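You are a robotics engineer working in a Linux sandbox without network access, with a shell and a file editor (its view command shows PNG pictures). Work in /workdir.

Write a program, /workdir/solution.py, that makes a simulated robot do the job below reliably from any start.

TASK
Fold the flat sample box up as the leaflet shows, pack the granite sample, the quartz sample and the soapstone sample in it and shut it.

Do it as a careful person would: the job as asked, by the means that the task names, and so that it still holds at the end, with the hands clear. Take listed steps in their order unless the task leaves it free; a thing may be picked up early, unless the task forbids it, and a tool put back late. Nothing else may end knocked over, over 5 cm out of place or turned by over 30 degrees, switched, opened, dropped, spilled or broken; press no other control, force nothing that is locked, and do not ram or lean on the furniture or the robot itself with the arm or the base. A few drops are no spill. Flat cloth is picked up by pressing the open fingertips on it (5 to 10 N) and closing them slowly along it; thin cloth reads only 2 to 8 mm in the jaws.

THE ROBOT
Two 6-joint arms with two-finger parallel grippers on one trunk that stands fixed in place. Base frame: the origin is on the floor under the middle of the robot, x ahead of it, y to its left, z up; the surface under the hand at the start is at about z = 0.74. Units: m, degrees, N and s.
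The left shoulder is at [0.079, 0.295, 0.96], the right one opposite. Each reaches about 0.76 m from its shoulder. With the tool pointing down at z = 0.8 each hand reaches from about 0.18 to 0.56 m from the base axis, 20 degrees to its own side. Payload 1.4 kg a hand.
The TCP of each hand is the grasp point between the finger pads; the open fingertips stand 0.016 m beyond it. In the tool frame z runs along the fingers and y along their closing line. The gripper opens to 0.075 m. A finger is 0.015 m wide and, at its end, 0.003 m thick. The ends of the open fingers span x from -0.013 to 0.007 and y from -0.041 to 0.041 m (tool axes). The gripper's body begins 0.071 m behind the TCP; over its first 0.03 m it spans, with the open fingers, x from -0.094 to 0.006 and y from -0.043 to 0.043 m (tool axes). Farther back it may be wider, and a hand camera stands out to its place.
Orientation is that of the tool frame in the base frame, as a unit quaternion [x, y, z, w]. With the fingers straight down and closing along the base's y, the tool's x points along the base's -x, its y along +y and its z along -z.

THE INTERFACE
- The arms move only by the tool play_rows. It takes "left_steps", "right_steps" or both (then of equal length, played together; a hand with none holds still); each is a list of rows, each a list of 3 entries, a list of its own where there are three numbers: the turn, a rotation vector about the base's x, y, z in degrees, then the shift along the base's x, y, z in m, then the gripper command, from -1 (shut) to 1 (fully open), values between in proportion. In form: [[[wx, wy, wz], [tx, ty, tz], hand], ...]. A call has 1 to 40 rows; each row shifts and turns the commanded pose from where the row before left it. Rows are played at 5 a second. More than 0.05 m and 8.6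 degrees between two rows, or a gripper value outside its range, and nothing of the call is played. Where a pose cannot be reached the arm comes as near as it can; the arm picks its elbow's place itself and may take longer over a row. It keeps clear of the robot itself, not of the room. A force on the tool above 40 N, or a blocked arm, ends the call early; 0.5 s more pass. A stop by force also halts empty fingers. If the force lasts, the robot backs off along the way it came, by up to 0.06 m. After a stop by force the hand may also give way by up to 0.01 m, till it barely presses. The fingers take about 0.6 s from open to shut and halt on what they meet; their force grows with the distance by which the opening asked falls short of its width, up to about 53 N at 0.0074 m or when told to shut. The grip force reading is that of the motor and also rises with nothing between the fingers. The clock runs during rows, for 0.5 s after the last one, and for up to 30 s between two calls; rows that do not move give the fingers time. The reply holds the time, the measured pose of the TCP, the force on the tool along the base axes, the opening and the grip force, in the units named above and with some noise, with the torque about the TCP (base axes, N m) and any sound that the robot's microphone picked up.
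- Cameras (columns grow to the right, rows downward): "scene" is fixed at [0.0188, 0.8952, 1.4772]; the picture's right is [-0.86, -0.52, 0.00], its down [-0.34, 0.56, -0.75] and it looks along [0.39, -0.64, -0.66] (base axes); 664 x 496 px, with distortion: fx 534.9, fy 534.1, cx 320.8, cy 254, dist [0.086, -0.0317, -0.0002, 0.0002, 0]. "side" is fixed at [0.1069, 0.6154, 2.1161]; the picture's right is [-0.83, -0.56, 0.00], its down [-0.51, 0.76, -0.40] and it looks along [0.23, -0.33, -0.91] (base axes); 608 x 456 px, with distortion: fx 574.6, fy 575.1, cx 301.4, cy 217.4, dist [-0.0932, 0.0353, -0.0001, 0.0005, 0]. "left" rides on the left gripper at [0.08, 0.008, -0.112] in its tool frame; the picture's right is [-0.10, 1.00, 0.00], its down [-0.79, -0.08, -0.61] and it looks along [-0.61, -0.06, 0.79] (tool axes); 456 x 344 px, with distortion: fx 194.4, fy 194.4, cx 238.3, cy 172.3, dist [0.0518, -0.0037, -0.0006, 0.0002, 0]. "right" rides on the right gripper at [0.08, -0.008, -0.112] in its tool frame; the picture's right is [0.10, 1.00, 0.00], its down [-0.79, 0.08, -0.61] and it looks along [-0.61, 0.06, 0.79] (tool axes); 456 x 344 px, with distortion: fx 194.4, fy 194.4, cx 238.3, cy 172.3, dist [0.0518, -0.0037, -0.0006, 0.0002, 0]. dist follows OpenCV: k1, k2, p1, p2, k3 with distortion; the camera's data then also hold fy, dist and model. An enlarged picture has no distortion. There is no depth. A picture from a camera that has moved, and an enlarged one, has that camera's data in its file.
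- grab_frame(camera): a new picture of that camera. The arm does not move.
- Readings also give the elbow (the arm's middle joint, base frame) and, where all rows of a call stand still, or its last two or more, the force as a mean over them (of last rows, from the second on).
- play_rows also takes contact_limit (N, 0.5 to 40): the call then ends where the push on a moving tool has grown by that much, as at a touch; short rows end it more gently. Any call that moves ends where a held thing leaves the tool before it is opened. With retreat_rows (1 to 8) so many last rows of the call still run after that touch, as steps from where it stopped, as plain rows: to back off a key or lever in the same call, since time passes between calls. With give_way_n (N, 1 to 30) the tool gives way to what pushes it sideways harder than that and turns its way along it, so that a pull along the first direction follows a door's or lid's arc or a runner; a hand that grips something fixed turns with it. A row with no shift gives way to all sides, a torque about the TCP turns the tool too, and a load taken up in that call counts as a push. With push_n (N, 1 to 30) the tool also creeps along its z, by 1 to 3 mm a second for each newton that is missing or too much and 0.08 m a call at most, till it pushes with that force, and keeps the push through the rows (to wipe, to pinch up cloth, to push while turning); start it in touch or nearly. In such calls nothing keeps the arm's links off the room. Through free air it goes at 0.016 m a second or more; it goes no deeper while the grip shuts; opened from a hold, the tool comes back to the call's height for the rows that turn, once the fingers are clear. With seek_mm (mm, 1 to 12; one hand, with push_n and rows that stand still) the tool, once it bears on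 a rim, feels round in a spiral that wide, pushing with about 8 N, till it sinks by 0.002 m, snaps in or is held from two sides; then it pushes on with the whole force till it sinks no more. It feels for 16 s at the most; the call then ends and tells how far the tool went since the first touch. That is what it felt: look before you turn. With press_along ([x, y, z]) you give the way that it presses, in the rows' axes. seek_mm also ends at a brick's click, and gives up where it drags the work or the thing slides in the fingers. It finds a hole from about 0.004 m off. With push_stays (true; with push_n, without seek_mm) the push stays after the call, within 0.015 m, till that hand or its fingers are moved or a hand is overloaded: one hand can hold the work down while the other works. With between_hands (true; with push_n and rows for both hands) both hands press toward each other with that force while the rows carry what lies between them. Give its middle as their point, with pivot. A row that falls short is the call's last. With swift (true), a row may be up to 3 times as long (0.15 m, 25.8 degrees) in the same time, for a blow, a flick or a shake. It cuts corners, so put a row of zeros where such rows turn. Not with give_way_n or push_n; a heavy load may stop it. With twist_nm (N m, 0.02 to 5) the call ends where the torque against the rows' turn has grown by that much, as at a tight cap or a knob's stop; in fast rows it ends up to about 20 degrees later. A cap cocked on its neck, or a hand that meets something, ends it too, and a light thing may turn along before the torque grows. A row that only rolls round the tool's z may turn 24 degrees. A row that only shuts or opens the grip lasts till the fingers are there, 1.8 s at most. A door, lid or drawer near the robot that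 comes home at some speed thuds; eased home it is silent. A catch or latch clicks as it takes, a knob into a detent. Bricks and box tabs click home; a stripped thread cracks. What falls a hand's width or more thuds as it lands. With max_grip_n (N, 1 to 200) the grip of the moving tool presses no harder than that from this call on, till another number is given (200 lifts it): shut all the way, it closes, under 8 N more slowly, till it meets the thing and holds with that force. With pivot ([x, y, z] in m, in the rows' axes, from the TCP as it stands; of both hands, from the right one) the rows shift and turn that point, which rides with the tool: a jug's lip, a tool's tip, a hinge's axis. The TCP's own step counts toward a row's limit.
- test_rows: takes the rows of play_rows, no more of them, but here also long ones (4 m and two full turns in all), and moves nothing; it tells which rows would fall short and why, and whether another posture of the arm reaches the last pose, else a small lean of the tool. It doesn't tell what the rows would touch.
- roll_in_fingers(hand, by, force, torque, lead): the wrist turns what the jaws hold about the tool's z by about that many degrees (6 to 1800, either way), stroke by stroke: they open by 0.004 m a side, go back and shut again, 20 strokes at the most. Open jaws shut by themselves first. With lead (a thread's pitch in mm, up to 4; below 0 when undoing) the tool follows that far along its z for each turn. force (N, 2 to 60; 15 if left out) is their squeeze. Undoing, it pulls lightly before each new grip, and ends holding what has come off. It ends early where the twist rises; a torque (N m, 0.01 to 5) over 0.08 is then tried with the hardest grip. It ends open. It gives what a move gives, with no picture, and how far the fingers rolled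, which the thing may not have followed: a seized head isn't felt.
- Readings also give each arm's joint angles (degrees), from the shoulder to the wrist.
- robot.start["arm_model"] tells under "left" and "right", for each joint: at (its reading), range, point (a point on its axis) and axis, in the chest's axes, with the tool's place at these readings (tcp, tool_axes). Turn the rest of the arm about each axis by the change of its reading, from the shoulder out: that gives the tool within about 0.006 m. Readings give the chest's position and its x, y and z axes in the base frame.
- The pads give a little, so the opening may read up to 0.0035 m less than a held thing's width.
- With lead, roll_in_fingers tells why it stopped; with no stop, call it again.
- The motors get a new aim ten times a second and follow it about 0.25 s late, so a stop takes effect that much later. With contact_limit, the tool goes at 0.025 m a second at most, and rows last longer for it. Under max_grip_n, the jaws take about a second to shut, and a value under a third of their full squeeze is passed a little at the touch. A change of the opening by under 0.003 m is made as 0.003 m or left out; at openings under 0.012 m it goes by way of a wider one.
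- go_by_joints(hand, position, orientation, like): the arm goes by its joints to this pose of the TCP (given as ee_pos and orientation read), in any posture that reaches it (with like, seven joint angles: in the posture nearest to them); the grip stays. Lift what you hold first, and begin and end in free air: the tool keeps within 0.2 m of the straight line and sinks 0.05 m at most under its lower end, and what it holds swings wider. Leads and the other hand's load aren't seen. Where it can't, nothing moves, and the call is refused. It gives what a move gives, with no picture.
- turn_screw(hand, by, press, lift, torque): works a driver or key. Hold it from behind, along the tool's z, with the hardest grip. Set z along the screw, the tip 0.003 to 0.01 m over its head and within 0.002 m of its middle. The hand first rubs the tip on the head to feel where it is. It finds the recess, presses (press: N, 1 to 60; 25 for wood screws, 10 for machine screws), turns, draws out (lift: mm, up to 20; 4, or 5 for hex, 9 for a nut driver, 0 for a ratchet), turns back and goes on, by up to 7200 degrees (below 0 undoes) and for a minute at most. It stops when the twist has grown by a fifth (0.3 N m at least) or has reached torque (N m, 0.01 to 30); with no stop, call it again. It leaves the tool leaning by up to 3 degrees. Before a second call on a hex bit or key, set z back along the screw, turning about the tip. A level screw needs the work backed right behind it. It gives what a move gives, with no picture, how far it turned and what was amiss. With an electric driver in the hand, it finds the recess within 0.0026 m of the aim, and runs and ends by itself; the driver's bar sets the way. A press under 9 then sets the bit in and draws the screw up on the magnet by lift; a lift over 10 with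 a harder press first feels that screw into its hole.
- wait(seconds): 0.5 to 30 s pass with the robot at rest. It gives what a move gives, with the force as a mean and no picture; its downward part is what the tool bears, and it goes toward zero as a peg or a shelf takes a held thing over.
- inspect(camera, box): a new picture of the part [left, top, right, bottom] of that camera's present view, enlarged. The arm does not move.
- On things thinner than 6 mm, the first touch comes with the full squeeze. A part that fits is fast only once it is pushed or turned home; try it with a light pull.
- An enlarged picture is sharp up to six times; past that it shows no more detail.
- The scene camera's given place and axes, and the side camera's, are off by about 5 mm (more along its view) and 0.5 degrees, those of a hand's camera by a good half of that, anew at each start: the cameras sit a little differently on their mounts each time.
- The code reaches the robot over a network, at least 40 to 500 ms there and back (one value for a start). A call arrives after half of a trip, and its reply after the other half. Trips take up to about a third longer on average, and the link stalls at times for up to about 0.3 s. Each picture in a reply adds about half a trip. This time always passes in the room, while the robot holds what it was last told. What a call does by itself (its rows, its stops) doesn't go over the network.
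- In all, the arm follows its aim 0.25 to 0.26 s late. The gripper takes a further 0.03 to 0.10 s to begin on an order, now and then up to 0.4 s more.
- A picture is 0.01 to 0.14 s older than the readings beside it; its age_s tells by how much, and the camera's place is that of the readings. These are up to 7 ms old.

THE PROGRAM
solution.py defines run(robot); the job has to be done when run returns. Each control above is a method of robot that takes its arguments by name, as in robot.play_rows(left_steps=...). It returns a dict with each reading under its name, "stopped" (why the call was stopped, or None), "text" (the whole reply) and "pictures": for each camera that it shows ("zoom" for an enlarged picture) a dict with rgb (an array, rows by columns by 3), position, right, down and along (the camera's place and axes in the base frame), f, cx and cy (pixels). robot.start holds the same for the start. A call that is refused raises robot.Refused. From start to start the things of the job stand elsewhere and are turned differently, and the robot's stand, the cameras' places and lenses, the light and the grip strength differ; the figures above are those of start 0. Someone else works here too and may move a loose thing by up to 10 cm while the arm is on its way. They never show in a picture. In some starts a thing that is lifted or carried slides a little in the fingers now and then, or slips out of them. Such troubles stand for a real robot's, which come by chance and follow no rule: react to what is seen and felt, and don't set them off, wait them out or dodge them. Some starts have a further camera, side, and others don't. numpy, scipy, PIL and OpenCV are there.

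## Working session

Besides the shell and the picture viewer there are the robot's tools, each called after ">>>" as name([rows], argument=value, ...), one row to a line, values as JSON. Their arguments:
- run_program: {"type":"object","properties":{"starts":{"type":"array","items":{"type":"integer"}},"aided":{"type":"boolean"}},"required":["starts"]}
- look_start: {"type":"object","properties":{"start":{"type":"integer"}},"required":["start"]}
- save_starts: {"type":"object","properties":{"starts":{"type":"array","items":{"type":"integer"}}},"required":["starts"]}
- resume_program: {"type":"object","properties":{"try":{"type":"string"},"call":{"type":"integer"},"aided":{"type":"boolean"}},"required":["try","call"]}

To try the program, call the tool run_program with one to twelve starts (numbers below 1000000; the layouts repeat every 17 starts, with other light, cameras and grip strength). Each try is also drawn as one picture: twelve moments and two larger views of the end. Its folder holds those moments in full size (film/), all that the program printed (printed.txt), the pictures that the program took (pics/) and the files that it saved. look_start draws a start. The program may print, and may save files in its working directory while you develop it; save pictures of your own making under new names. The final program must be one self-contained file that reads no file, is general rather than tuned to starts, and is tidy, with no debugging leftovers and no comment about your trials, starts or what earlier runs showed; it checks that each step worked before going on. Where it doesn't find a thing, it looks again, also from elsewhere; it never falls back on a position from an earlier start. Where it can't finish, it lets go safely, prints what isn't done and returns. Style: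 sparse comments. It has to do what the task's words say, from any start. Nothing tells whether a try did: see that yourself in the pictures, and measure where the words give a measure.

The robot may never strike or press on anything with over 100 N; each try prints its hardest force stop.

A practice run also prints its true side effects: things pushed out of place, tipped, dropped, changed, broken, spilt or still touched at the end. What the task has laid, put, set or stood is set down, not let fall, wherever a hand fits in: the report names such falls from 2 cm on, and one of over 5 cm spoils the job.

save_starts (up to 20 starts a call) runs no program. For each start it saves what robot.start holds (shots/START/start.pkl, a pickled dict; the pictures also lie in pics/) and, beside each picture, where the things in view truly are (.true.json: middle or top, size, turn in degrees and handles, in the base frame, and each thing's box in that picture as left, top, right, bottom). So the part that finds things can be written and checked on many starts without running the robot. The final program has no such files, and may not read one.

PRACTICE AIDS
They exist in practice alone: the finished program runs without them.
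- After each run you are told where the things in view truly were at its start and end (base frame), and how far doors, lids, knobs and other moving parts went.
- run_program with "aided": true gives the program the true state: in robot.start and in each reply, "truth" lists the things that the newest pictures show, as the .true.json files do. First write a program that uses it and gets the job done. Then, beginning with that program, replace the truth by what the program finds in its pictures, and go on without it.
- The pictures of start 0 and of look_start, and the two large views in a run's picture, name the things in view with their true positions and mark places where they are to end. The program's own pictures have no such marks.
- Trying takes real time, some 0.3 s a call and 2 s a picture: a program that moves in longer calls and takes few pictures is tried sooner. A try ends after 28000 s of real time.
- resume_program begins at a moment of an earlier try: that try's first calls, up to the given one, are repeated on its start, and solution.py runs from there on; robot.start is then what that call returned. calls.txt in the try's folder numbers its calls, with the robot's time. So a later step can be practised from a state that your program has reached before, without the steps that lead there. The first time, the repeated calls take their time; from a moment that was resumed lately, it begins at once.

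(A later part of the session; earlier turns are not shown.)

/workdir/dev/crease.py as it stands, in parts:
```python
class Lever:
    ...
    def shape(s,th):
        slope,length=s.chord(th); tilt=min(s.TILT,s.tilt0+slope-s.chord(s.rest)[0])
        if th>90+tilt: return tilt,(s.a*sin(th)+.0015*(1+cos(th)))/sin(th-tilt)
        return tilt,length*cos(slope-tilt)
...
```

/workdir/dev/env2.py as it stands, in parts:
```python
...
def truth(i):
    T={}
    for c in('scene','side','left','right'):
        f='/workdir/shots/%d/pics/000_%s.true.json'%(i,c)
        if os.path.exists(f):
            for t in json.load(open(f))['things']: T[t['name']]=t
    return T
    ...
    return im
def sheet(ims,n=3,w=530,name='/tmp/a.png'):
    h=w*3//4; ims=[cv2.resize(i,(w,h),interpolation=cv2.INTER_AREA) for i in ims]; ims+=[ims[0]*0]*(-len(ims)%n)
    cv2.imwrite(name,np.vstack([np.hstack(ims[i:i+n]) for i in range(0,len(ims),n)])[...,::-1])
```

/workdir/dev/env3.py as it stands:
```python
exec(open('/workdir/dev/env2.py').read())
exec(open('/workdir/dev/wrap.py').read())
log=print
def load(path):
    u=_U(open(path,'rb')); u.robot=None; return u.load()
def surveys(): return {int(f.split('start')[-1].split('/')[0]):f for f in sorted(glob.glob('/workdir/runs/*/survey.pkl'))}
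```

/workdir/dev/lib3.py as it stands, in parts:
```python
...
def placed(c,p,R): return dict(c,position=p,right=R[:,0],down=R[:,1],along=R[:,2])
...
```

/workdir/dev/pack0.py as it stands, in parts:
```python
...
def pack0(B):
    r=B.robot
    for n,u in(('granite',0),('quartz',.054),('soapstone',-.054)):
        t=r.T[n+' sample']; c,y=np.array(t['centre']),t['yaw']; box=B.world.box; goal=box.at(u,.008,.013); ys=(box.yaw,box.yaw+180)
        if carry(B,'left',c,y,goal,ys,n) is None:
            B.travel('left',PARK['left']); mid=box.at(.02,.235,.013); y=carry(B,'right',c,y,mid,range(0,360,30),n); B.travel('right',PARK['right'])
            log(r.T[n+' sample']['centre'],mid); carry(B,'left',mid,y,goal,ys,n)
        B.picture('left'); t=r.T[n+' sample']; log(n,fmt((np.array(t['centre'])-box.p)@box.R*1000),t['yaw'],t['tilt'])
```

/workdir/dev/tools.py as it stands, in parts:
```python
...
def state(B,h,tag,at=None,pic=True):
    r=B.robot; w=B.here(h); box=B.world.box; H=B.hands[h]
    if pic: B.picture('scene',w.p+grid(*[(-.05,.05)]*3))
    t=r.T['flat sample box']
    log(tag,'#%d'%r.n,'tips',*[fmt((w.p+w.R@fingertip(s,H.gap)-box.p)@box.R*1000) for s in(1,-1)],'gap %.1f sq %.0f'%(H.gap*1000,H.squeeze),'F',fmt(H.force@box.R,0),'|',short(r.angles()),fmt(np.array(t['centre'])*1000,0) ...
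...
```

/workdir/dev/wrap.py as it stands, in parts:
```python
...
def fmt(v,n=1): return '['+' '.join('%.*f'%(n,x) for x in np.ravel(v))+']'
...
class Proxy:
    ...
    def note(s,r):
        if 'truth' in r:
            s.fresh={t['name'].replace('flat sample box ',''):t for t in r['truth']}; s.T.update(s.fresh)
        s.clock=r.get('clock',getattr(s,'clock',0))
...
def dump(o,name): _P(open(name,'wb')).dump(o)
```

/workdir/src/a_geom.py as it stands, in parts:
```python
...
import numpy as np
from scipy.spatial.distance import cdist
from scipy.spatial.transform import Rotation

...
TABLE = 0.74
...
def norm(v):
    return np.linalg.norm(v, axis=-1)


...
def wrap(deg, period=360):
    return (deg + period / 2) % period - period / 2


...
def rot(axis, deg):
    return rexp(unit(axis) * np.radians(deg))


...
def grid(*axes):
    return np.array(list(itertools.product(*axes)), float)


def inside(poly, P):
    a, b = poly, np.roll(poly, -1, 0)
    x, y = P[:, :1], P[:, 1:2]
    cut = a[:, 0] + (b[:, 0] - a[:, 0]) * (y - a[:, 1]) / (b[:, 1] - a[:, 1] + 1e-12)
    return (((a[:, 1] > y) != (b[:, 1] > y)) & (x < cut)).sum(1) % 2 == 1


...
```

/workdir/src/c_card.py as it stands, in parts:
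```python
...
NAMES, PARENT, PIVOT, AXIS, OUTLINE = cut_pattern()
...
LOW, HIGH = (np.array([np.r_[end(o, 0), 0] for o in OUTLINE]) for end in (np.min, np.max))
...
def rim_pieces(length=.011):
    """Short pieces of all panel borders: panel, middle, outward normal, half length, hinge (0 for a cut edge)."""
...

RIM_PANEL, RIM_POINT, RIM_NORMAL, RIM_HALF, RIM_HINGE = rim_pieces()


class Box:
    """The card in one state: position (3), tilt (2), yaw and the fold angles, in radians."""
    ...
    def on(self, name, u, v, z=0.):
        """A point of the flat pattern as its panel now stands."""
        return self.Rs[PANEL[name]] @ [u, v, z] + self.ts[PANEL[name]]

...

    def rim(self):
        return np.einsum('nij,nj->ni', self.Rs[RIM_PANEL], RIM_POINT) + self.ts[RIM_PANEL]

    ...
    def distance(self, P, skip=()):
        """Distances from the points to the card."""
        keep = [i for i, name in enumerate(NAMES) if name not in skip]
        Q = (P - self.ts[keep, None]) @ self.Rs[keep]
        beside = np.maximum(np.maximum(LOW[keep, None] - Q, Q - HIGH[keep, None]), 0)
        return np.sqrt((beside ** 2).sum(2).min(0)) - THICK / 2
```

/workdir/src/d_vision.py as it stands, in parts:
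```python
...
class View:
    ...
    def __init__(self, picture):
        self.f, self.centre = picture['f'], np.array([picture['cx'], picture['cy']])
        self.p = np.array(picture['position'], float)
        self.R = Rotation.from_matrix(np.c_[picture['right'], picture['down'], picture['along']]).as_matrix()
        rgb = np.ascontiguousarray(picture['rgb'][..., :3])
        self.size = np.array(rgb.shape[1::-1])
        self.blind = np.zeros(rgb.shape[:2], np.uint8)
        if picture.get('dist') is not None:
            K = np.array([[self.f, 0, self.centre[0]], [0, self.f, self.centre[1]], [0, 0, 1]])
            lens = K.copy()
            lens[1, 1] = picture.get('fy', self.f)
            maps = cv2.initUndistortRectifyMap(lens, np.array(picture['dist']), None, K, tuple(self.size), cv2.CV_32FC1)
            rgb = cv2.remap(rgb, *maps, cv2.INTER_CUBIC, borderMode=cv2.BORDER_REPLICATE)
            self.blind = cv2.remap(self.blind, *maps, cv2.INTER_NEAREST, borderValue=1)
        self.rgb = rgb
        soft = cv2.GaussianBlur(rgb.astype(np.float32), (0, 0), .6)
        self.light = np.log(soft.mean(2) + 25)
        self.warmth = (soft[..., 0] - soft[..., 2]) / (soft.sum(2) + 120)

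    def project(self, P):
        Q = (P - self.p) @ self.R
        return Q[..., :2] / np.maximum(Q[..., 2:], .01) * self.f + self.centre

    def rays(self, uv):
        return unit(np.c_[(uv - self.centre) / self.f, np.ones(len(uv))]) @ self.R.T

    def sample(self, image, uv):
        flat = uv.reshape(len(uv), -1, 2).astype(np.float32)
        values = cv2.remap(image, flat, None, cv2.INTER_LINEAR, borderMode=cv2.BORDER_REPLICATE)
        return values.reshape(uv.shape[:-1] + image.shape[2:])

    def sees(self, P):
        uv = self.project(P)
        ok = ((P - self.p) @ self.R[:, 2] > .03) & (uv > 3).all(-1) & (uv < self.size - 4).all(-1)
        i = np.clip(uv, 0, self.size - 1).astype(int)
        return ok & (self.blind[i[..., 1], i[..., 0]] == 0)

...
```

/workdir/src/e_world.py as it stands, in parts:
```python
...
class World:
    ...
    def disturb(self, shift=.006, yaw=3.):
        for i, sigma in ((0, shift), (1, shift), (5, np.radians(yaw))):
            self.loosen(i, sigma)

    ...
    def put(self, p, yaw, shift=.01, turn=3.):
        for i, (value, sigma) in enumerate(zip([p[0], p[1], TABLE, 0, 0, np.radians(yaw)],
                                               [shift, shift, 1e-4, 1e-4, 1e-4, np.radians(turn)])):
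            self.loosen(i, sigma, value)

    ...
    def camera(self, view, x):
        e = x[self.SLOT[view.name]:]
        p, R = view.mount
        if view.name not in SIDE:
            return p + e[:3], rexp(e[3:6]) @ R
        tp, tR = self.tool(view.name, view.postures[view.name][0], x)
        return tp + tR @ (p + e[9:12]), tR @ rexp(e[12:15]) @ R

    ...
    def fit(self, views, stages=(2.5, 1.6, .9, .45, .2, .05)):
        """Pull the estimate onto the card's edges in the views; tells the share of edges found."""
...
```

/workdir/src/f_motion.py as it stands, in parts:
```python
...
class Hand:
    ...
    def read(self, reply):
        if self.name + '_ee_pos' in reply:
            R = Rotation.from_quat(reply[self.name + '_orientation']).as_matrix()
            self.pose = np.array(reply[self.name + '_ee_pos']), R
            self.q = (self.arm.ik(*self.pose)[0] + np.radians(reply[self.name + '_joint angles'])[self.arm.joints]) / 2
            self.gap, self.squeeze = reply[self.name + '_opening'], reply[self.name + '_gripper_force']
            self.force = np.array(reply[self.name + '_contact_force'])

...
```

```bash
cd /workdir; python3 - <<'EOF'
s=open('src/c_card.py').read()
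s=s.replace('''RIM_PANEL, RIM_POINT, RIM_NORMAL, RIM_HALF, RIM_HINGE = rim_pieces()
''','''def face_points(spacing=.028, inset=.005):
    """Points spread over the panels: panel and place."""
    points = []
    for i, outline in enumerate(OUTLINE):
        spans = zip(LOW[i, :2] + inset, HIGH[i, :2] - inset)
        P = grid(*[np.linspace(a, b, round((b - a) / spacing) + 1) for a, b in spans], [0])
        points += [(i, p) for p in P[inside(outline, P)]]
    return [np.array(column) for column in zip(*points)]


RIM_PANEL, RIM_POINT, RIM_NORMAL, RIM_HALF, RIM_HINGE = rim_pieces()
FACE_PANEL, FACE_POINT = face_points()
''')
s=s.replace('''    def rim(self):''','''    def placed(self, p, yaw):
        return Box(np.r_[p[:2], self.state[2:5], np.radians(yaw), self.state[6:]])

    def faces(self):
        return np.einsum('nij,nj->ni', self.Rs[FACE_PANEL], FACE_POINT) + self.ts[FACE_PANEL]

    def rim(self):''')
open('src/c_card.py','w').write(s)
EOF
cat > /tmp/t1.py <<'EOF'
exec(open('/workdir/dev/env3.py').read())
import re
def told(run):
    return None
for s,f in surveys().items():
    B,V,T=load(f); T=truth(s); W=B.world; t=T['flat sample box']; W.put(t['centre'],t['yaw'],.002,.5)
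    t0=time.time(); sh=W.fit(V); print(s,'share %.2f'%sh,'%.1fs'%(time.time()-t0))
    box=W.box; G=grid(np.arange(.27,.52,.02),np.arange(.1,.7,.02),[TABLE]); G=G[box.distance(G)>.02]
    for v in V[:4]+V[4:6]+V[11:12]:
        tone=np.log(cv2.GaussianBlur(v.rgb.astype(np.float32),(0,0),.6)+25)
        def col(P):
            P=P[v.sees(P)]
            if len(P)<5: return np.full(4,np.nan)
            c=v.sample(tone,v.project(P)); return np.r_[np.median(c.mean(1)),np.median(c[:,0]-c[:,2]),np.median(c[:,1]-c[:,0]/2-c[:,2]/2),np.median(v.sample(v.warmth,v.project(P)))]
        G2=np.vstack([G,grid(np.arange(.25,.7,.03),np.arange(-.33,0,.03),[TABLE])]); ref=col(G2); out=[fmt(ref,2),fmt(col(box.faces())-ref,2)]
        for n in('granite','quartz','soapstone'):
            t=T[n+' sample']; out.append(fmt((col(grid((-.012,0,.012),(-.025,0,.025),[.01])@rot(Z,t['yaw']).T+t['centre'])-ref)[:3],2))
        if s in(0,1,4,11): print('  %5s'%v.name,*out)
EOF
OMP_NUM_THREADS=1 python3 /tmp/t1.py
```

```text
0 share 0.62 0.3s
  scene [5.34 -0.06 0.03 -0.02] [-0.04 0.41 0.00 0.13] [-0.62 0.05 -0.03] [0.18 0.09 -0.03] [nan nan nan]
  right [5.32 -0.11 0.01 -0.04] [0.05 0.42 -0.00 0.13] [-1.03 0.12 -0.03] [0.23 0.10 -0.03] [-0.20 -0.02 0.16]
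   left [5.59 -0.10 0.04 -0.03] [-0.02 0.26 0.02 0.08] [-0.62 -0.01 -0.06] [0.04 0.10 -0.04] [-0.21 -0.11 0.12]
   side [5.40 -0.09 0.04 -0.03] [-0.16 0.43 0.00 0.13] [-0.85 0.05 -0.03] [0.18 0.09 -0.03] [-0.17 -0.02 0.12]
  right [5.41 -0.11 0.01 -0.03] [0.06 0.41 -0.00 0.13] [-0.27 0.07 -0.03] [0.22 0.11 -0.01] [-0.17 -0.02 0.14]
   left [5.60 -0.09 0.04 -0.03] [-0.01 0.22 0.02 0.07] [-0.29 -0.01 -0.05] [nan nan nan] [nan nan nan]
  right [5.49 -0.09 0.01 -0.03] [-0.04 0.39 0.00 0.12] [nan nan nan] [0.14 0.09 -0.01] [-0.23 -0.04 0.13]
1 share 0.75 0.3s
  scene [5.19 -0.12 0.03 -0.04] [0.01 0.42 0.00 0.13] [nan nan nan] [0.34 0.08 -0.03] [-0.31 -0.04 0.15]
  right [5.30 -0.12 0.04 -0.04] [0.06 0.37 -0.00 0.11] [nan nan nan] [nan nan nan] [-0.09 -0.01 0.14]
   left [5.24 -0.17 0.05 -0.05] [0.00 0.42 0.00 0.13] [-0.42 0.06 -0.03] [0.32 0.09 -0.03] [nan nan nan]
   side [5.19 -0.14 0.04 -0.04] [0.02 0.42 0.00 0.13] [-0.39 0.05 -0.03] [0.34 0.09 -0.03] [-0.17 -0.03 0.12]
  right [5.21 -0.11 0.04 -0.03] [0.07 0.42 0.00 0.13] [-0.25 0.06 -0.03] [0.35 0.09 -0.03] [-0.18 -0.03 0.15]
   left [5.21 -0.18 0.05 -0.05] [0.03 0.43 0.00 0.13] [-0.33 0.06 -0.03] [nan nan nan] [nan nan nan]
  right [5.32 -0.10 0.04 -0.03] [-0.03 0.41 0.00 0.13] [nan nan nan] [0.27 0.08 -0.03] [-0.32 -0.05 0.16]
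11 share 0.78 0.3s
  scene [5.30 -0.08 0.06 -0.02] [-0.03 0.42 0.00 0.13] [nan nan nan] [0.15 0.09 -0.03] [-0.43 0.01 0.06]
  right [5.37 0.02 0.05 0.01] [-0.00 0.42 0.00 0.13] [-0.26 0.07 -0.04] [0.14 0.10 -0.03] [-0.85 -0.05 0.21]
   left [5.30 0.04 0.05 0.01] [0.01 0.42 0.00 0.13] [-0.31 0.07 -0.03] [0.29 0.06 -0.04] [nan nan nan]
   side [5.28 -0.09 0.06 -0.03] [0.00 0.42 0.00 0.13] [-0.32 0.08 -0.03] [0.17 0.10 -0.03] [nan nan nan]
  right [5.41 0.02 0.05 0.01] [0.01 0.38 0.01 0.11] [-0.26 0.07 -0.03] [0.22 0.01 -0.03] [0.18 0.02 0.00]
   left [5.35 0.03 0.05 0.01] [0.02 0.42 0.00 0.13] [-0.31 0.07 -0.03] [0.25 0.05 -0.03] [-0.02 0.01 0.06]
  right [5.34 0.02 0.05 0.01] [0.00 0.41 0.00 0.12] [-0.45 0.07 -0.03] [nan nan nan] [nan nan nan]
12 share 0.76 0.3s
14 share 0.66 0.3s
15 share 0.73 0.3s
4 share 0.67 0.3s
  scene [5.22 -0.02 0.05 -0.01] [0.07 0.42 0.00 0.13] [-0.40 0.08 -0.03] [0.38 0.07 -0.03] [-0.25 -0.03 0.18]
  right [5.22 -0.03 0.06 -0.01] [0.07 0.41 -0.00 0.13] [-0.25 0.10 -0.03] [0.30 0.07 -0.03] [-0.19 -0.00 0.13]
   left [5.13 -0.01 0.05 -0.00] [0.06 0.42 0.01 0.13] [-0.40 0.07 -0.03] [0.36 0.06 -0.03] [-0.17 -0.03 0.13]
   side [5.31 -0.01 0.04 -0.00] [0.05 0.42 0.00 0.13] [-0.31 0.06 -0.03] [0.32 0.03 -0.03] [-0.21 -0.04 0.13]
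  right [5.22 -0.03 0.06 -0.01] [0.06 0.43 0.00 0.13] [-0.28 0.09 -0.03] [0.31 0.07 -0.03] [-0.11 -0.01 0.11]
   left [5.25 -0.03 0.05 -0.01] [0.10 0.44 0.00 0.13] [-0.39 0.09 -0.03] [0.36 0.08 -0.03] [nan nan nan]
  right [5.33 0.00 0.06 0.00] [0.01 0.40 0.01 0.12] [-0.32 0.05 -0.03] [0.27 0.04 -0.03] [-0.04 -0.04 0.08]
9 share 0.71 0.4s
```

```bash
cd /workdir; python3 - <<'EOF'
s=open('src/a_geom.py').read()
s=s.replace('''from scipy.spatial.distance import cdist
''','''from scipy import ndimage
from scipy.sparse import csgraph, csr_matrix
from scipy.spatial.distance import cdist
''')
open('src/a_geom.py','w').write(s)
s=open('src/d_vision.py').read()
s=s.replace('''        self.warmth = (soft[..., 0] - soft[..., 2]) / (soft.sum(2) + 120)
''','''        self.warmth = (soft[..., 0] - soft[..., 2]) / (soft.sum(2) + 120)
        self.table = np.zeros(3)

    def colours(self, blur):
        """Brightness, redness and greenness, relative to the table's."""
        tone = np.log(cv2.GaussianBlur(self.rgb.astype(np.float32), (0, 0), blur) + 25)
        return (tone @ np.array([[1 / 3, 1, -.5], [1 / 3, 0, 1], [1 / 3, -1, -.5]]) - self.table).astype(np.float32)

    def cardness(self):
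        return np.clip((self.colours(1)[..., 1] - .17) / .05, -1, 1) * (self.blind == 0)

    def read(self, image, P):
        """An image's values at points in space; zero where they are not in view."""
        values = self.sample(image, self.project(P))
        return (values.T * self.sees(P).T).T
''')
s=s.replace('''        flat = uv.reshape(len(uv), -1, 2).astype(np.float32)
        values = cv2.remap(image, flat, None, cv2.INTER_LINEAR, borderMode=cv2.BORDER_REPLICATE)
        return values.reshape(uv.shape[:-1] + image.shape[2:])
''','''        count = uv.size // 2
        flat = np.resize(uv.astype(np.float32), (count // 1000 + 1, 1000, 2))
        values = cv2.remap(image, flat, None, cv2.INTER_LINEAR, borderMode=cv2.BORDER_REPLICATE)
        return values.reshape(-1, *image.shape[2:])[:count].reshape(uv.shape[:-1] + image.shape[2:])
''')
open('src/d_vision.py','w').write(s)
EOF
cat > src/e_z_room.py <<'EOF'
# ---------------------------------------------------------------- finding things

def table_colour(views):
    """The table's colour for one camera, from its wide views."""
    P = grid(np.arange(.25, .65, .01), np.arange(-.3, .7, .01), [TABLE])
    C = np.vstack([(v.read(v.colours(1.5), P) + v.table)[v.sees(P)] for v in views])
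    if len(C) < 100:
        return None
    C = C[abs(C[:, 1] - np.percentile(C[:, 1], 15)) < .035]
    C = C[abs(C[:, 2] - np.median(C[:, 2])) < .03]
    return np.r_[np.percentile(C[:, 0], 65), np.median(C[:, 1:], 0)]


def find_card(views, box, centres, yaws):
    """The place and turn at which the box's panels cover the most card colour."""
    images, P = [v.cardness() for v in views], box.faces() - box.p
    scores = [sum(v.read(image, centres[:, None] + P @ rot(Z, yaw - box.yaw).T).sum(1) for v, image in zip(views, images))
              for yaw in yaws]
    j, i = np.unravel_index(np.argmax(scores), np.shape(scores))
    return centres[i], yaws[j]


class Room:
    """What stands on the table: all space through which no camera sees the bare table or the blank."""
    CORNER, CELL, SHAPE = np.array([.25, -.32, TABLE + .005]), .01, (60, 100, 30)

    def __init__(self, views, box):
        P = self.CORNER + np.moveaxis(np.indices(self.SHAPE), 0, -1) * self.CELL
        clear = np.zeros(self.SHAPE)
        for view in views:
            light, red, green = np.moveaxis(view.colours(1.5), -1, 0)
            bare = ((np.hypot(red / .05, green / .022) < 1) & (light < .15) & (light > -.9)).astype(np.uint8)
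            for name, outline in zip(NAMES, OUTLINE):
                corners = view.project(np.array([box.on(name, *p) for p in outline])).astype(np.int32)
                cv2.fillPoly(bare, [np.clip(corners, -9000, 9000)], 1)
            bare = cv2.morphologyEx(cv2.medianBlur(bare, 5), cv2.MORPH_CLOSE, np.ones((7, 7)))
            clear += view.read(cv2.erode(bare, np.ones((3, 3))).astype(np.float32), P)
        taken = np.cumprod(clear < [1.5] + [.5] * (self.SHAPE[2] - 1), 2) > 0
        self.footprint = ndimage.binary_opening(taken[..., 0], np.ones((3, 3)))
        # The leaflet's stand leans back, which hides the space over its foot from every camera.
        depth = np.zeros(self.SHAPE[:2])
        for i, row in enumerate(self.footprint):
            depth[i] = (depth[i - 1] + 1) * row
        taken &= (np.arange(self.SHAPE[2]) < 3 + 1.5 * depth[..., None]) & self.footprint[..., None]
        self.field = ndimage.distance_transform_edt(~taken) * self.CELL
        self.height = taken.sum(2) * self.CELL

    def distance(self, P):
        cell = (P - self.CORNER) / self.CELL
        i = np.clip(np.round(cell), 0, np.array(self.SHAPE) - 1).astype(int)
        return np.hypot(self.field[i[..., 0], i[..., 1], i[..., 2]], norm(cell - i) * self.CELL) - self.CELL / 2
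EOF
cat > /tmp/t1.py <<'EOF'
exec(open('/workdir/dev/env3.py').read())
ims=[]
for s,f in surveys().items():
    B,V,T=load(f); T=truth(s); W=B.world; t=T['flat sample box']; t0=time.time()
    for v in V: v.table=np.zeros(3)
    for n in('left','right','scene','side'):
        c=table_colour([v for v in V if v.name==n])
        for v in V:
            if v.name==n: v.table=c
    p,yaw=find_card(V[:4]+V[-2:],W.box,grid(np.arange(.2,.65,.025),np.arange(-.25,.6,.025),[TABLE]),np.arange(-180,180,8.)); t1=time.time()
    p,yaw=find_card(V,W.box,p+grid(*[np.arange(-.02,.021,.01)]*2,[0]),yaw+np.arange(-8,9,2.))
    e=fmt((p-t['centre'])[:2]*1000,0),wrap(yaw-t['yaw']); W.put(p,yaw,.012,3); sh=W.fit(V); W.disturb(); sh=W.fit(V); t2=time.time(); R=Room(V,W.box)
    print(s,*e,'share %.2f'%sh,fmt((W.box.p-t['centre'])[:2]*1000),'%.1f'%wrap(W.box.yaw-t['yaw']),'%.1f %.1f %.1f s'%(t1-t0,t2-t1,time.time()-t2))
    im=cv2.applyColorMap(np.clip(R.height/.3*255+30*(R.height>0),0,255).astype(np.uint8),cv2.COLORMAP_JET)[...,::-1].copy(); im[R.height==0]=255; im=cv2.resize(im,None,fx=5,fy=5,interpolation=cv2.INTER_NEAREST)
    for b,c in((W.box,(0,0,0)),(W.box.placed(np.array([.38,.37]),-173),(255,0,255))):
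        for q in b.rim(): cv2.circle(im,tuple((((q-R.CORNER)/R.CELL+.5)[1::-1]*5).astype(int).tolist()),1,c,-1)
    cv2.putText(im,str(s),(5,20),0,.7,(0,0,0),2); ims.append(im); B.room=R; dump((B,V,T),'/tmp/sv%d.pkl'%s)
ims+=[ims[0]*0]*(-len(ims)%3); cv2.imwrite('/tmp/a.png',np.vstack([np.hstack(ims[i:i+3]) for i in range(0,len(ims),3)])[...,::-1])
EOF
OMP_NUM_THREADS=1 python3 /tmp/t1.py
```

```text
0 [8 -6] 0.0 share 0.62 [-1.4 -0.8] -0.4 3.4 0.8 0.3 s
1 [-8 -15] 2.0 share 0.75 [-0.8 0.3] 0.0 3.2 0.8 0.3 s
11 [-0 2] 0.0 share 0.78 [-2.4 1.3] 0.3 3.3 0.7 0.3 s
12 [-2 7] 1.0 share 0.77 [-1.4 3.6] 0.2 3.4 0.7 0.3 s
14 [1 13] -1.0 share 0.66 [-0.7 2.7] -0.6 3.4 0.7 0.3 s
15 [137 18] -180.0 share 0.21 [133.7 18.1] 178.3 3.4 0.8 0.3 s
4 [-19 -0] -2.0 share 0.78 [-4.3 2.4] -0.1 3.4 0.8 0.3 s
9 [2 9] 3.0 share 0.72 [-1.9 3.2] 0.0 3.5 0.8 0.3 s
```

View /tmp/a.png

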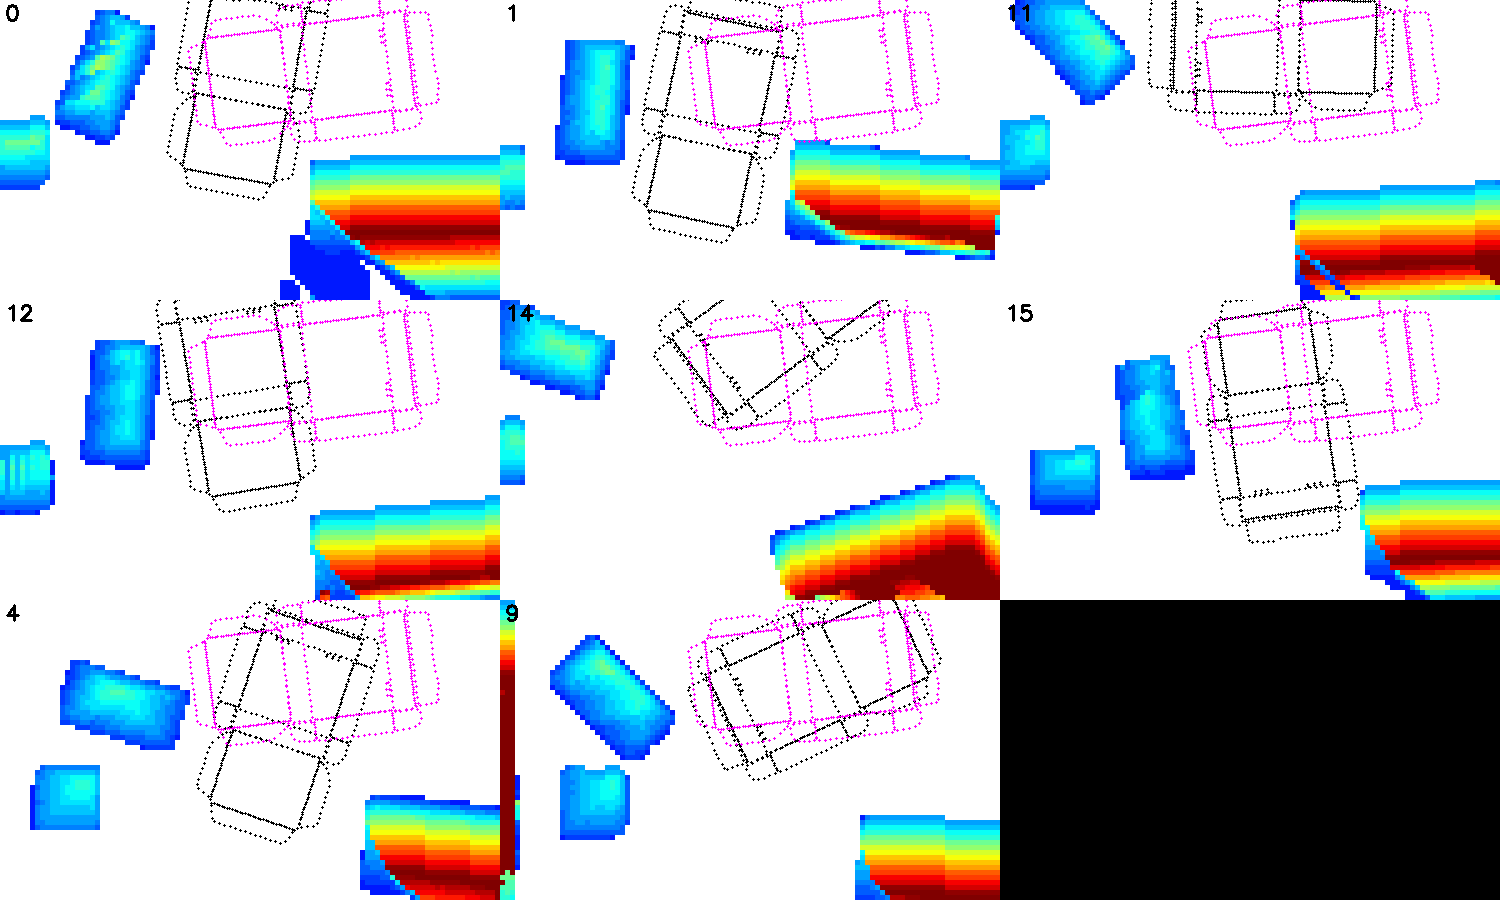

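```bash
cd /workdir; python3 - <<'EOF'
s=open('src/e_z_room.py').read()
s=s.replace('''        self.field = ndimage.distance_transform_edt(~taken) * self.CELL
        self.height = taken.sum(2) * self.CELL

    def distance(self, P):
        cell = (P - self.CORNER) / self.CELL
        i = np.clip(np.round(cell), 0, np.array(self.SHAPE) - 1).astype(int)
        return np.hypot(self.field[i[..., 0], i[..., 1], i[..., 2]], norm(cell - i) * self.CELL) - self.CELL / 2
''','''        labels = ndimage.label(self.footprint)[0]
        tall = np.isin(labels, labels[taken[..., 19]])[..., None]
        low = np.arange(self.SHAPE[2]) < 4
        self.fields = [ndimage.distance_transform_edt(~(taken & kept)) * self.CELL if (taken & kept).any()
                       else np.ones(self.SHAPE) for kept in (tall | low, tall)]

    def distance(self, P, tall=False):
        cell = (P - self.CORNER) / self.CELL
        i = np.clip(np.round(cell), 0, np.array(self.SHAPE) - 1).astype(int)
        return np.hypot(self.fields[tall][i[..., 0], i[..., 1], i[..., 2]], norm(cell - i) * self.CELL) - self.CELL / 2


STONE = np.array([.042, .1, .02])
BOARD = .014
TINTS = {'granite': (-.35, .07, -.03), 'quartz': (.3, .08, -.03), 'soapstone': (-.2, -.03, .14)}
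TINT_SCALE = np.array([.25, .1, .05], np.float32)


class Stone:
    """A sample lying flat: the middle of its underside and the heading of its short side."""

    def __init__(self, p, yaw, score=1., tint=None):
        self.p, self.yaw, self.score, self.tint = p, yaw, score, tint

    def corners(self):
        return self.p + (grid((-.5, .5), (-.5, .5), (0, 1)) * STONE) @ rot(Z, self.yaw).T

    def unlike(self, name):
        return norm((self.tint - TINTS[name]) / TINT_SCALE * [.6, 1, 1])


def stone_fits(view, image, places, yaw, slack):
    """For each place: how well a stone's outline parts its colour from the surroundings, and that colour."""
    across, along = grid((-1, 1), np.linspace(-.8, .8, 6)), grid(np.linspace(-.6, .6, 3), (-1, 1))
    R = rot(Z, yaw)
    border = np.c_[np.vstack([across, along]) * STONE[:2] / 2, np.full(18, STONE[2])] @ R.T
    out = np.c_[np.vstack([across * [1, 0], along * [0, 1]]), np.zeros(18)] @ R.T
    core = grid((-.008, .008), (-.02, 0, .02), [STONE[2]]) @ R.T
    flank = ((view.p - places) @ out.T > 0)[..., None] * Z * STONE[2]
    P = places[:, None] + border
    samples = [P - out * slack, P + out * slack - flank, places[:, None] + core]
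    inner, outer, middle = (view.sample(image, view.project(Q)) for Q in samples)
    tint = np.median(middle, 1)
    inner, outer = (np.minimum(norm((C - tint[:, None]) / TINT_SCALE) / 1.6, 1) for C in (inner, outer))
    seen = view.sees(samples[0]) & view.sees(samples[1]) & view.sees(samples[2]).all(1)[:, None]
    return ((outer - inner) * seen).mean(1) * stony(tint), seen.mean(1), tint


def stony(tint):
    return (tint[..., 1] < .22) & (norm(tint / TINT_SCALE * [.5, 1.5, 1.5]) > .7)


def find_stones(views, places, yaws, slack=.005):
    """Stones among the given places and turns, best first."""
    images = [v.colours(.8) for v in views]
    tops = places + Z * STONE[2]
    votes = sum(v.sees(tops) * (stony(v.read(image, tops)) - .45) for v, image in zip(views, images))
    places, found = places[votes > 0], []
    for yaw in yaws if len(places) else ():
        score, seen, tint = (np.array(c) for c in zip(*[stone_fits(v, im, places, yaw, slack) for v, im in zip(views, images)]))
        weight = np.maximum(score, 0)[..., None] + 1e-6
        score, tint = score.sum(0) / (seen.sum(0) + .25), (tint * weight).sum(0) / weight.sum(0)
        found += [Stone(places[i], yaw, score[i], tint[i]) for i in np.flatnonzero(score > .15)]
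    stones = []
    for stone in sorted(found, key=lambda s: -s.score):
        if all((abs((stone.p - s.p) @ rot(Z, s.yaw))[:2] > (.036, .07)).any() for s in stones):
            stones.append(stone)
    return stones


def refine_stone(views, stone, reach=.009, turn=8, levels=None):
    steps = np.linspace(-reach, reach, 13)
    places = grid(stone.p[0] + steps, stone.p[1] + steps, stone.p[2:] if levels is None else levels)
    return next(iter(find_stones(views, places, stone.yaw + np.linspace(-turn, turn, 9), max(reach / 4, .002))), None)
''')
open('src/e_z_room.py','w').write(s)
EOF
cat > /tmp/t2.py <<'EOF'
exec(open('/workdir/dev/env3.py').read())
for s in surveys():
    B,V,T=load('/tmp/sv%d.pkl'%s); W=B.world
    if s==15:
        t=T['flat sample box']; B,V,_=load(surveys()[s]); W=B.world
        for v in V: v.table=np.zeros(3)
        for n in('left','right','scene','side'):
            c=table_colour([v for v in V if v.name==n])
            for v in V:
                if v.name==n: v.table=c
        W.put(t['centre'],t['yaw']); W.fit(V)
    B.room=Room(V,W.box); dump((B,V,T),'/tmp/sv%d.pkl'%s)
    for tag,U in(('all',V[-4:]),('noside',V[-4:-1]),('fixed',V[-2:])):
        t0=time.time(); P=grid(np.arange(.2,.72,.006),np.arange(-.42,.6,.006),(TABLE,TABLE+BOARD)); P=P[B.room.distance(P,True)>.02]
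        S=find_stones(U,P,np.arange(0,180,10.)); t1=time.time(); out=[]
        for st in S[:5]:
            n,t=min(((n,T[n+' sample']) for n in TINTS),key=lambda a:norm(a[1]['centre']-st.p)); r=refine_stone(U,st,levels=(TABLE,TABLE+BOARD)) or st
            e=(r.p+Z*.01-t['centre'])@rot(Z,t['yaw'])*1000
            out.append('%.2f/%.2f %s%s %s %.0f'%(st.score,r.score,n[0],min(TINTS,key=st.unlike)[0],fmt(e,0),wrap(r.yaw-t['yaw'],180)) if norm(e)<30 else '(%.2f %s)'%(st.score,fmt(st.p[:2],2)))
        print(s,tag,'%.1fs'%(t1-t0),' | '.join(out))
EOF
OMP_NUM_THREADS=1 python3 /tmp/t2.py
```

```text
0 all 0.9s 0.79/0.63 qq [-2 -1 0] 0 | 0.55/0.36 gg [-2 1 0] -1 | 0.46/0.30 ss [3 -2 0] 8 | (0.34 [0.30 -0.41]) | (0.24 [0.57 0.27])
0 noside 0.7s 0.75/0.65 qq [-2 1 0] 0 | 0.55/0.46 gg [1 4 -14] -1 | 0.47/0.35 ss [2 4 -14] 0 | (0.37 [0.57 0.27]) | (0.29 [0.70 0.23])
0 fixed 0.4s 0.68/0.54 qq [3 -9 -14] 0 | 0.47/0.33 gg [5 -14 -14] -1 | 0.36/0.26 ss [3 18 0] -6 | (0.34 [0.30 -0.41]) | (0.21 [0.52 -0.21])
1 all 1.2s 0.81/0.63 qq [-0 2 0] 1 | 0.49/0.35 gg [1 2 0] -2 | 0.35/0.25 ss [-0 21 0] -3 | (0.29 [0.63 0.23]) | (0.22 [0.29 -0.40])
1 noside 0.8s 0.79/0.63 qq [-0 2 0] 1 | 0.60/0.50 gg [9 2 -14] 0 | (0.44 [0.63 0.23]) | 0.37/0.29 ss [13 22 -14] -1 | (0.31 [0.52 0.22])
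1 fixed 0.5s 0.73/0.61 qq [-3 -1 -14] 1 | 0.45/0.33 gg [-6 -2 -14] 0 | 0.37/0.26 ss [-3 16 -14] 1 | (0.24 [0.20 -0.02]) | (0.22 [0.29 -0.40])
11 all 0.8s 0.76/0.63 qq [1 -2 0] -2 | 0.55/0.34 gg [1 -4 0] -1 | 0.34/0.23 ss [12 20 -14] -10 | (0.19 [0.55 -0.42]) | (0.19 [0.32 -0.40])
11 noside 0.8s 0.72/0.71 qq [-4 2 -14] 0 | 0.54/0.40 gg [-4 -1 -14] -1 | (0.49 [0.63 -0.42]) | (0.36 [0.52 -0.42]) | (0.28 [0.57 -0.41])
11 fixed 0.6s 0.69/0.53 qq [5 1 -14] 0 | 0.48/0.30 gg [4 -1 -14] -1 | 0.34/0.23 ss [12 20 -14] -10 | (0.28 [0.63 -0.42]) | (0.21 [0.70 -0.40])
12 all 1.1s 0.75/0.63 qq [-5 6 0] 1 | 0.49/0.34 gg [-4 5 0] 0 | 0.35/0.26 ss [-8 26 0] 7 | (0.26 [0.30 -0.40]) | (0.25 [0.20 0.25])
12 noside 1.0s 0.78/0.65 qq [-5 6 0] 1 | (0.52 [0.38 -0.05]) | (0.39 [0.55 -0.42]) | 0.36/0.26 ss [-8 26 0] 7 | (0.26 [0.64 -0.41])
12 fixed 0.9s 0.69/0.54 qq [-5 -3 -14] 1 | 0.43/0.32 gg [-10 -5 -14] -2 | 0.30/0.23 ss [-10 -4 -14] 1 | (0.30 [0.20 0.01]) | (0.27 [0.20 0.25])
14 all 0.9s 0.71/0.54 qq [4 4 0] 0 | 0.48/0.36 gg [-18 6 -14] -3 | (0.30 [0.29 -0.37]) | (0.29 [0.32 -0.41]) | 0.27/0.18 ss [6 -1 0] -4
14 noside 0.9s 0.64/0.52 qq [5 4 0] 0 | 0.48/0.36 gg [-18 6 -14] -3 | 0.38/0.25 ss [6 -1 0] -4 | (0.30 [0.29 -0.37]) | (0.29 [0.32 -0.41])
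14 fixed 0.7s 0.71/0.54 qq [4 4 0] 0 | 0.48/0.36 gg [-18 6 -14] -3 | (0.30 [0.29 -0.37]) | (0.29 [0.32 -0.41]) | 0.25/0.20 ss [-8 2 -14] 0
15 all 2.0s 0.76/0.56 qq [-4 1 0] 1 | 0.52/0.38 gg [-4 2 0] 0 | 0.40/0.26 ss [-2 20 0] -5 | (0.26 [0.21 -0.35]) | (0.21 [0.30 -0.38])
15 noside 1.1s 0.72/0.59 qq [4 11 -14] -1 | 0.55/0.43 gg [-3 3 0] 0 | 0.37/0.27 ss [-3 22 0] -5 | (0.25 [0.58 0.37]) | (0.24 [0.20 0.31])
15 fixed 1.0s 0.66/0.51 qq [-5 -6 -14] -1 | 0.40/0.32 gg [-9 -6 0] 0 | 0.37/0.24 ss [-2 -12 -14] -1 | (0.26 [0.21 -0.35]) | (0.21 [0.30 -0.38])
4 all 3.0s 0.79/0.63 qq [-3 -5 0] -1 | 0.56/0.38 gg [-5 -6 0] 0 | 0.39/0.25 ss [-5 -6 0] -1 | (0.28 [0.25 0.51]) | (0.28 [0.24 0.42])
4 noside 3.0s 0.79/0.63 qq [-4 -4 0] -1 | 0.51/0.40 gg [-5 -5 0] 0 | (0.39 [0.22 0.21]) | 0.38/0.29 ss [-5 -6 0] -1 | (0.31 [0.24 0.37])
4 fixed 1.9s 0.76/0.67 qq [-3 -7 0] -1 | 0.58/0.40 gg [-5 -6 0] 0 | 0.34/0.26 ss [1 -13 0] -5 | (0.28 [0.25 0.51]) | (0.28 [0.24 0.42])
9 all 2.7s 0.79/0.64 qq [1 4 0] 0 | 0.49/0.40 gg [2 3 0] -1 | 0.44/0.33 ss [-2 2 0] 2 | (0.31 [0.21 0.24]) | (0.30 [0.25 0.10])
9 noside 1.2s 0.78/0.64 qq [1 4 0] 0 | 0.56/0.49 gg [7 -4 -14] -1 | 0.46/0.35 ss [-2 2 0] 2 | (0.26 [0.20 0.28]) | (0.25 [0.20 -0.05])
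9 fixed 1.9s 0.71/0.56 qq [-5 -0 -14] 0 | 0.48/0.36 ss [-2 -0 0] 2 | 0.46/0.32 gg [-8 -2 -14] 3 | (0.34 [0.20 0.24]) | (0.34 [0.21 0.28])
```

```bash
cd /workdir; cat > /tmp/t3.py <<'EOF'
exec(open('/workdir/dev/env3.py').read())
rows=[]
for s in (0,11,14,12):
    B,V,T=load('/tmp/sv%d.pkl'%s); t=T['quartz sample']; ims=[]
    G=(grid(np.linspace(-.07,.07,140),np.linspace(-.13,.13,260),[.01])[:,[1,0,2]]@rot(Z,t['yaw']+3).T+t['centre']).reshape(140,260,3)
    for v in (V[7],V[-4],V[-3],V[-2],V[-1]):
        c=v.read(v.colours(.8),G); ims.append(np.vstack([v.read(v.rgb,G),np.clip(128+c*[120,350,700],0,255).astype(np.uint8)]))
    rows.append(np.hstack(ims))
cv2.imwrite('/tmp/a.png',np.vstack(rows)[...,::-1])
EOF
OMP_NUM_THREADS=1 python3 /tmp/t3.py
```

```text
(no output)
```

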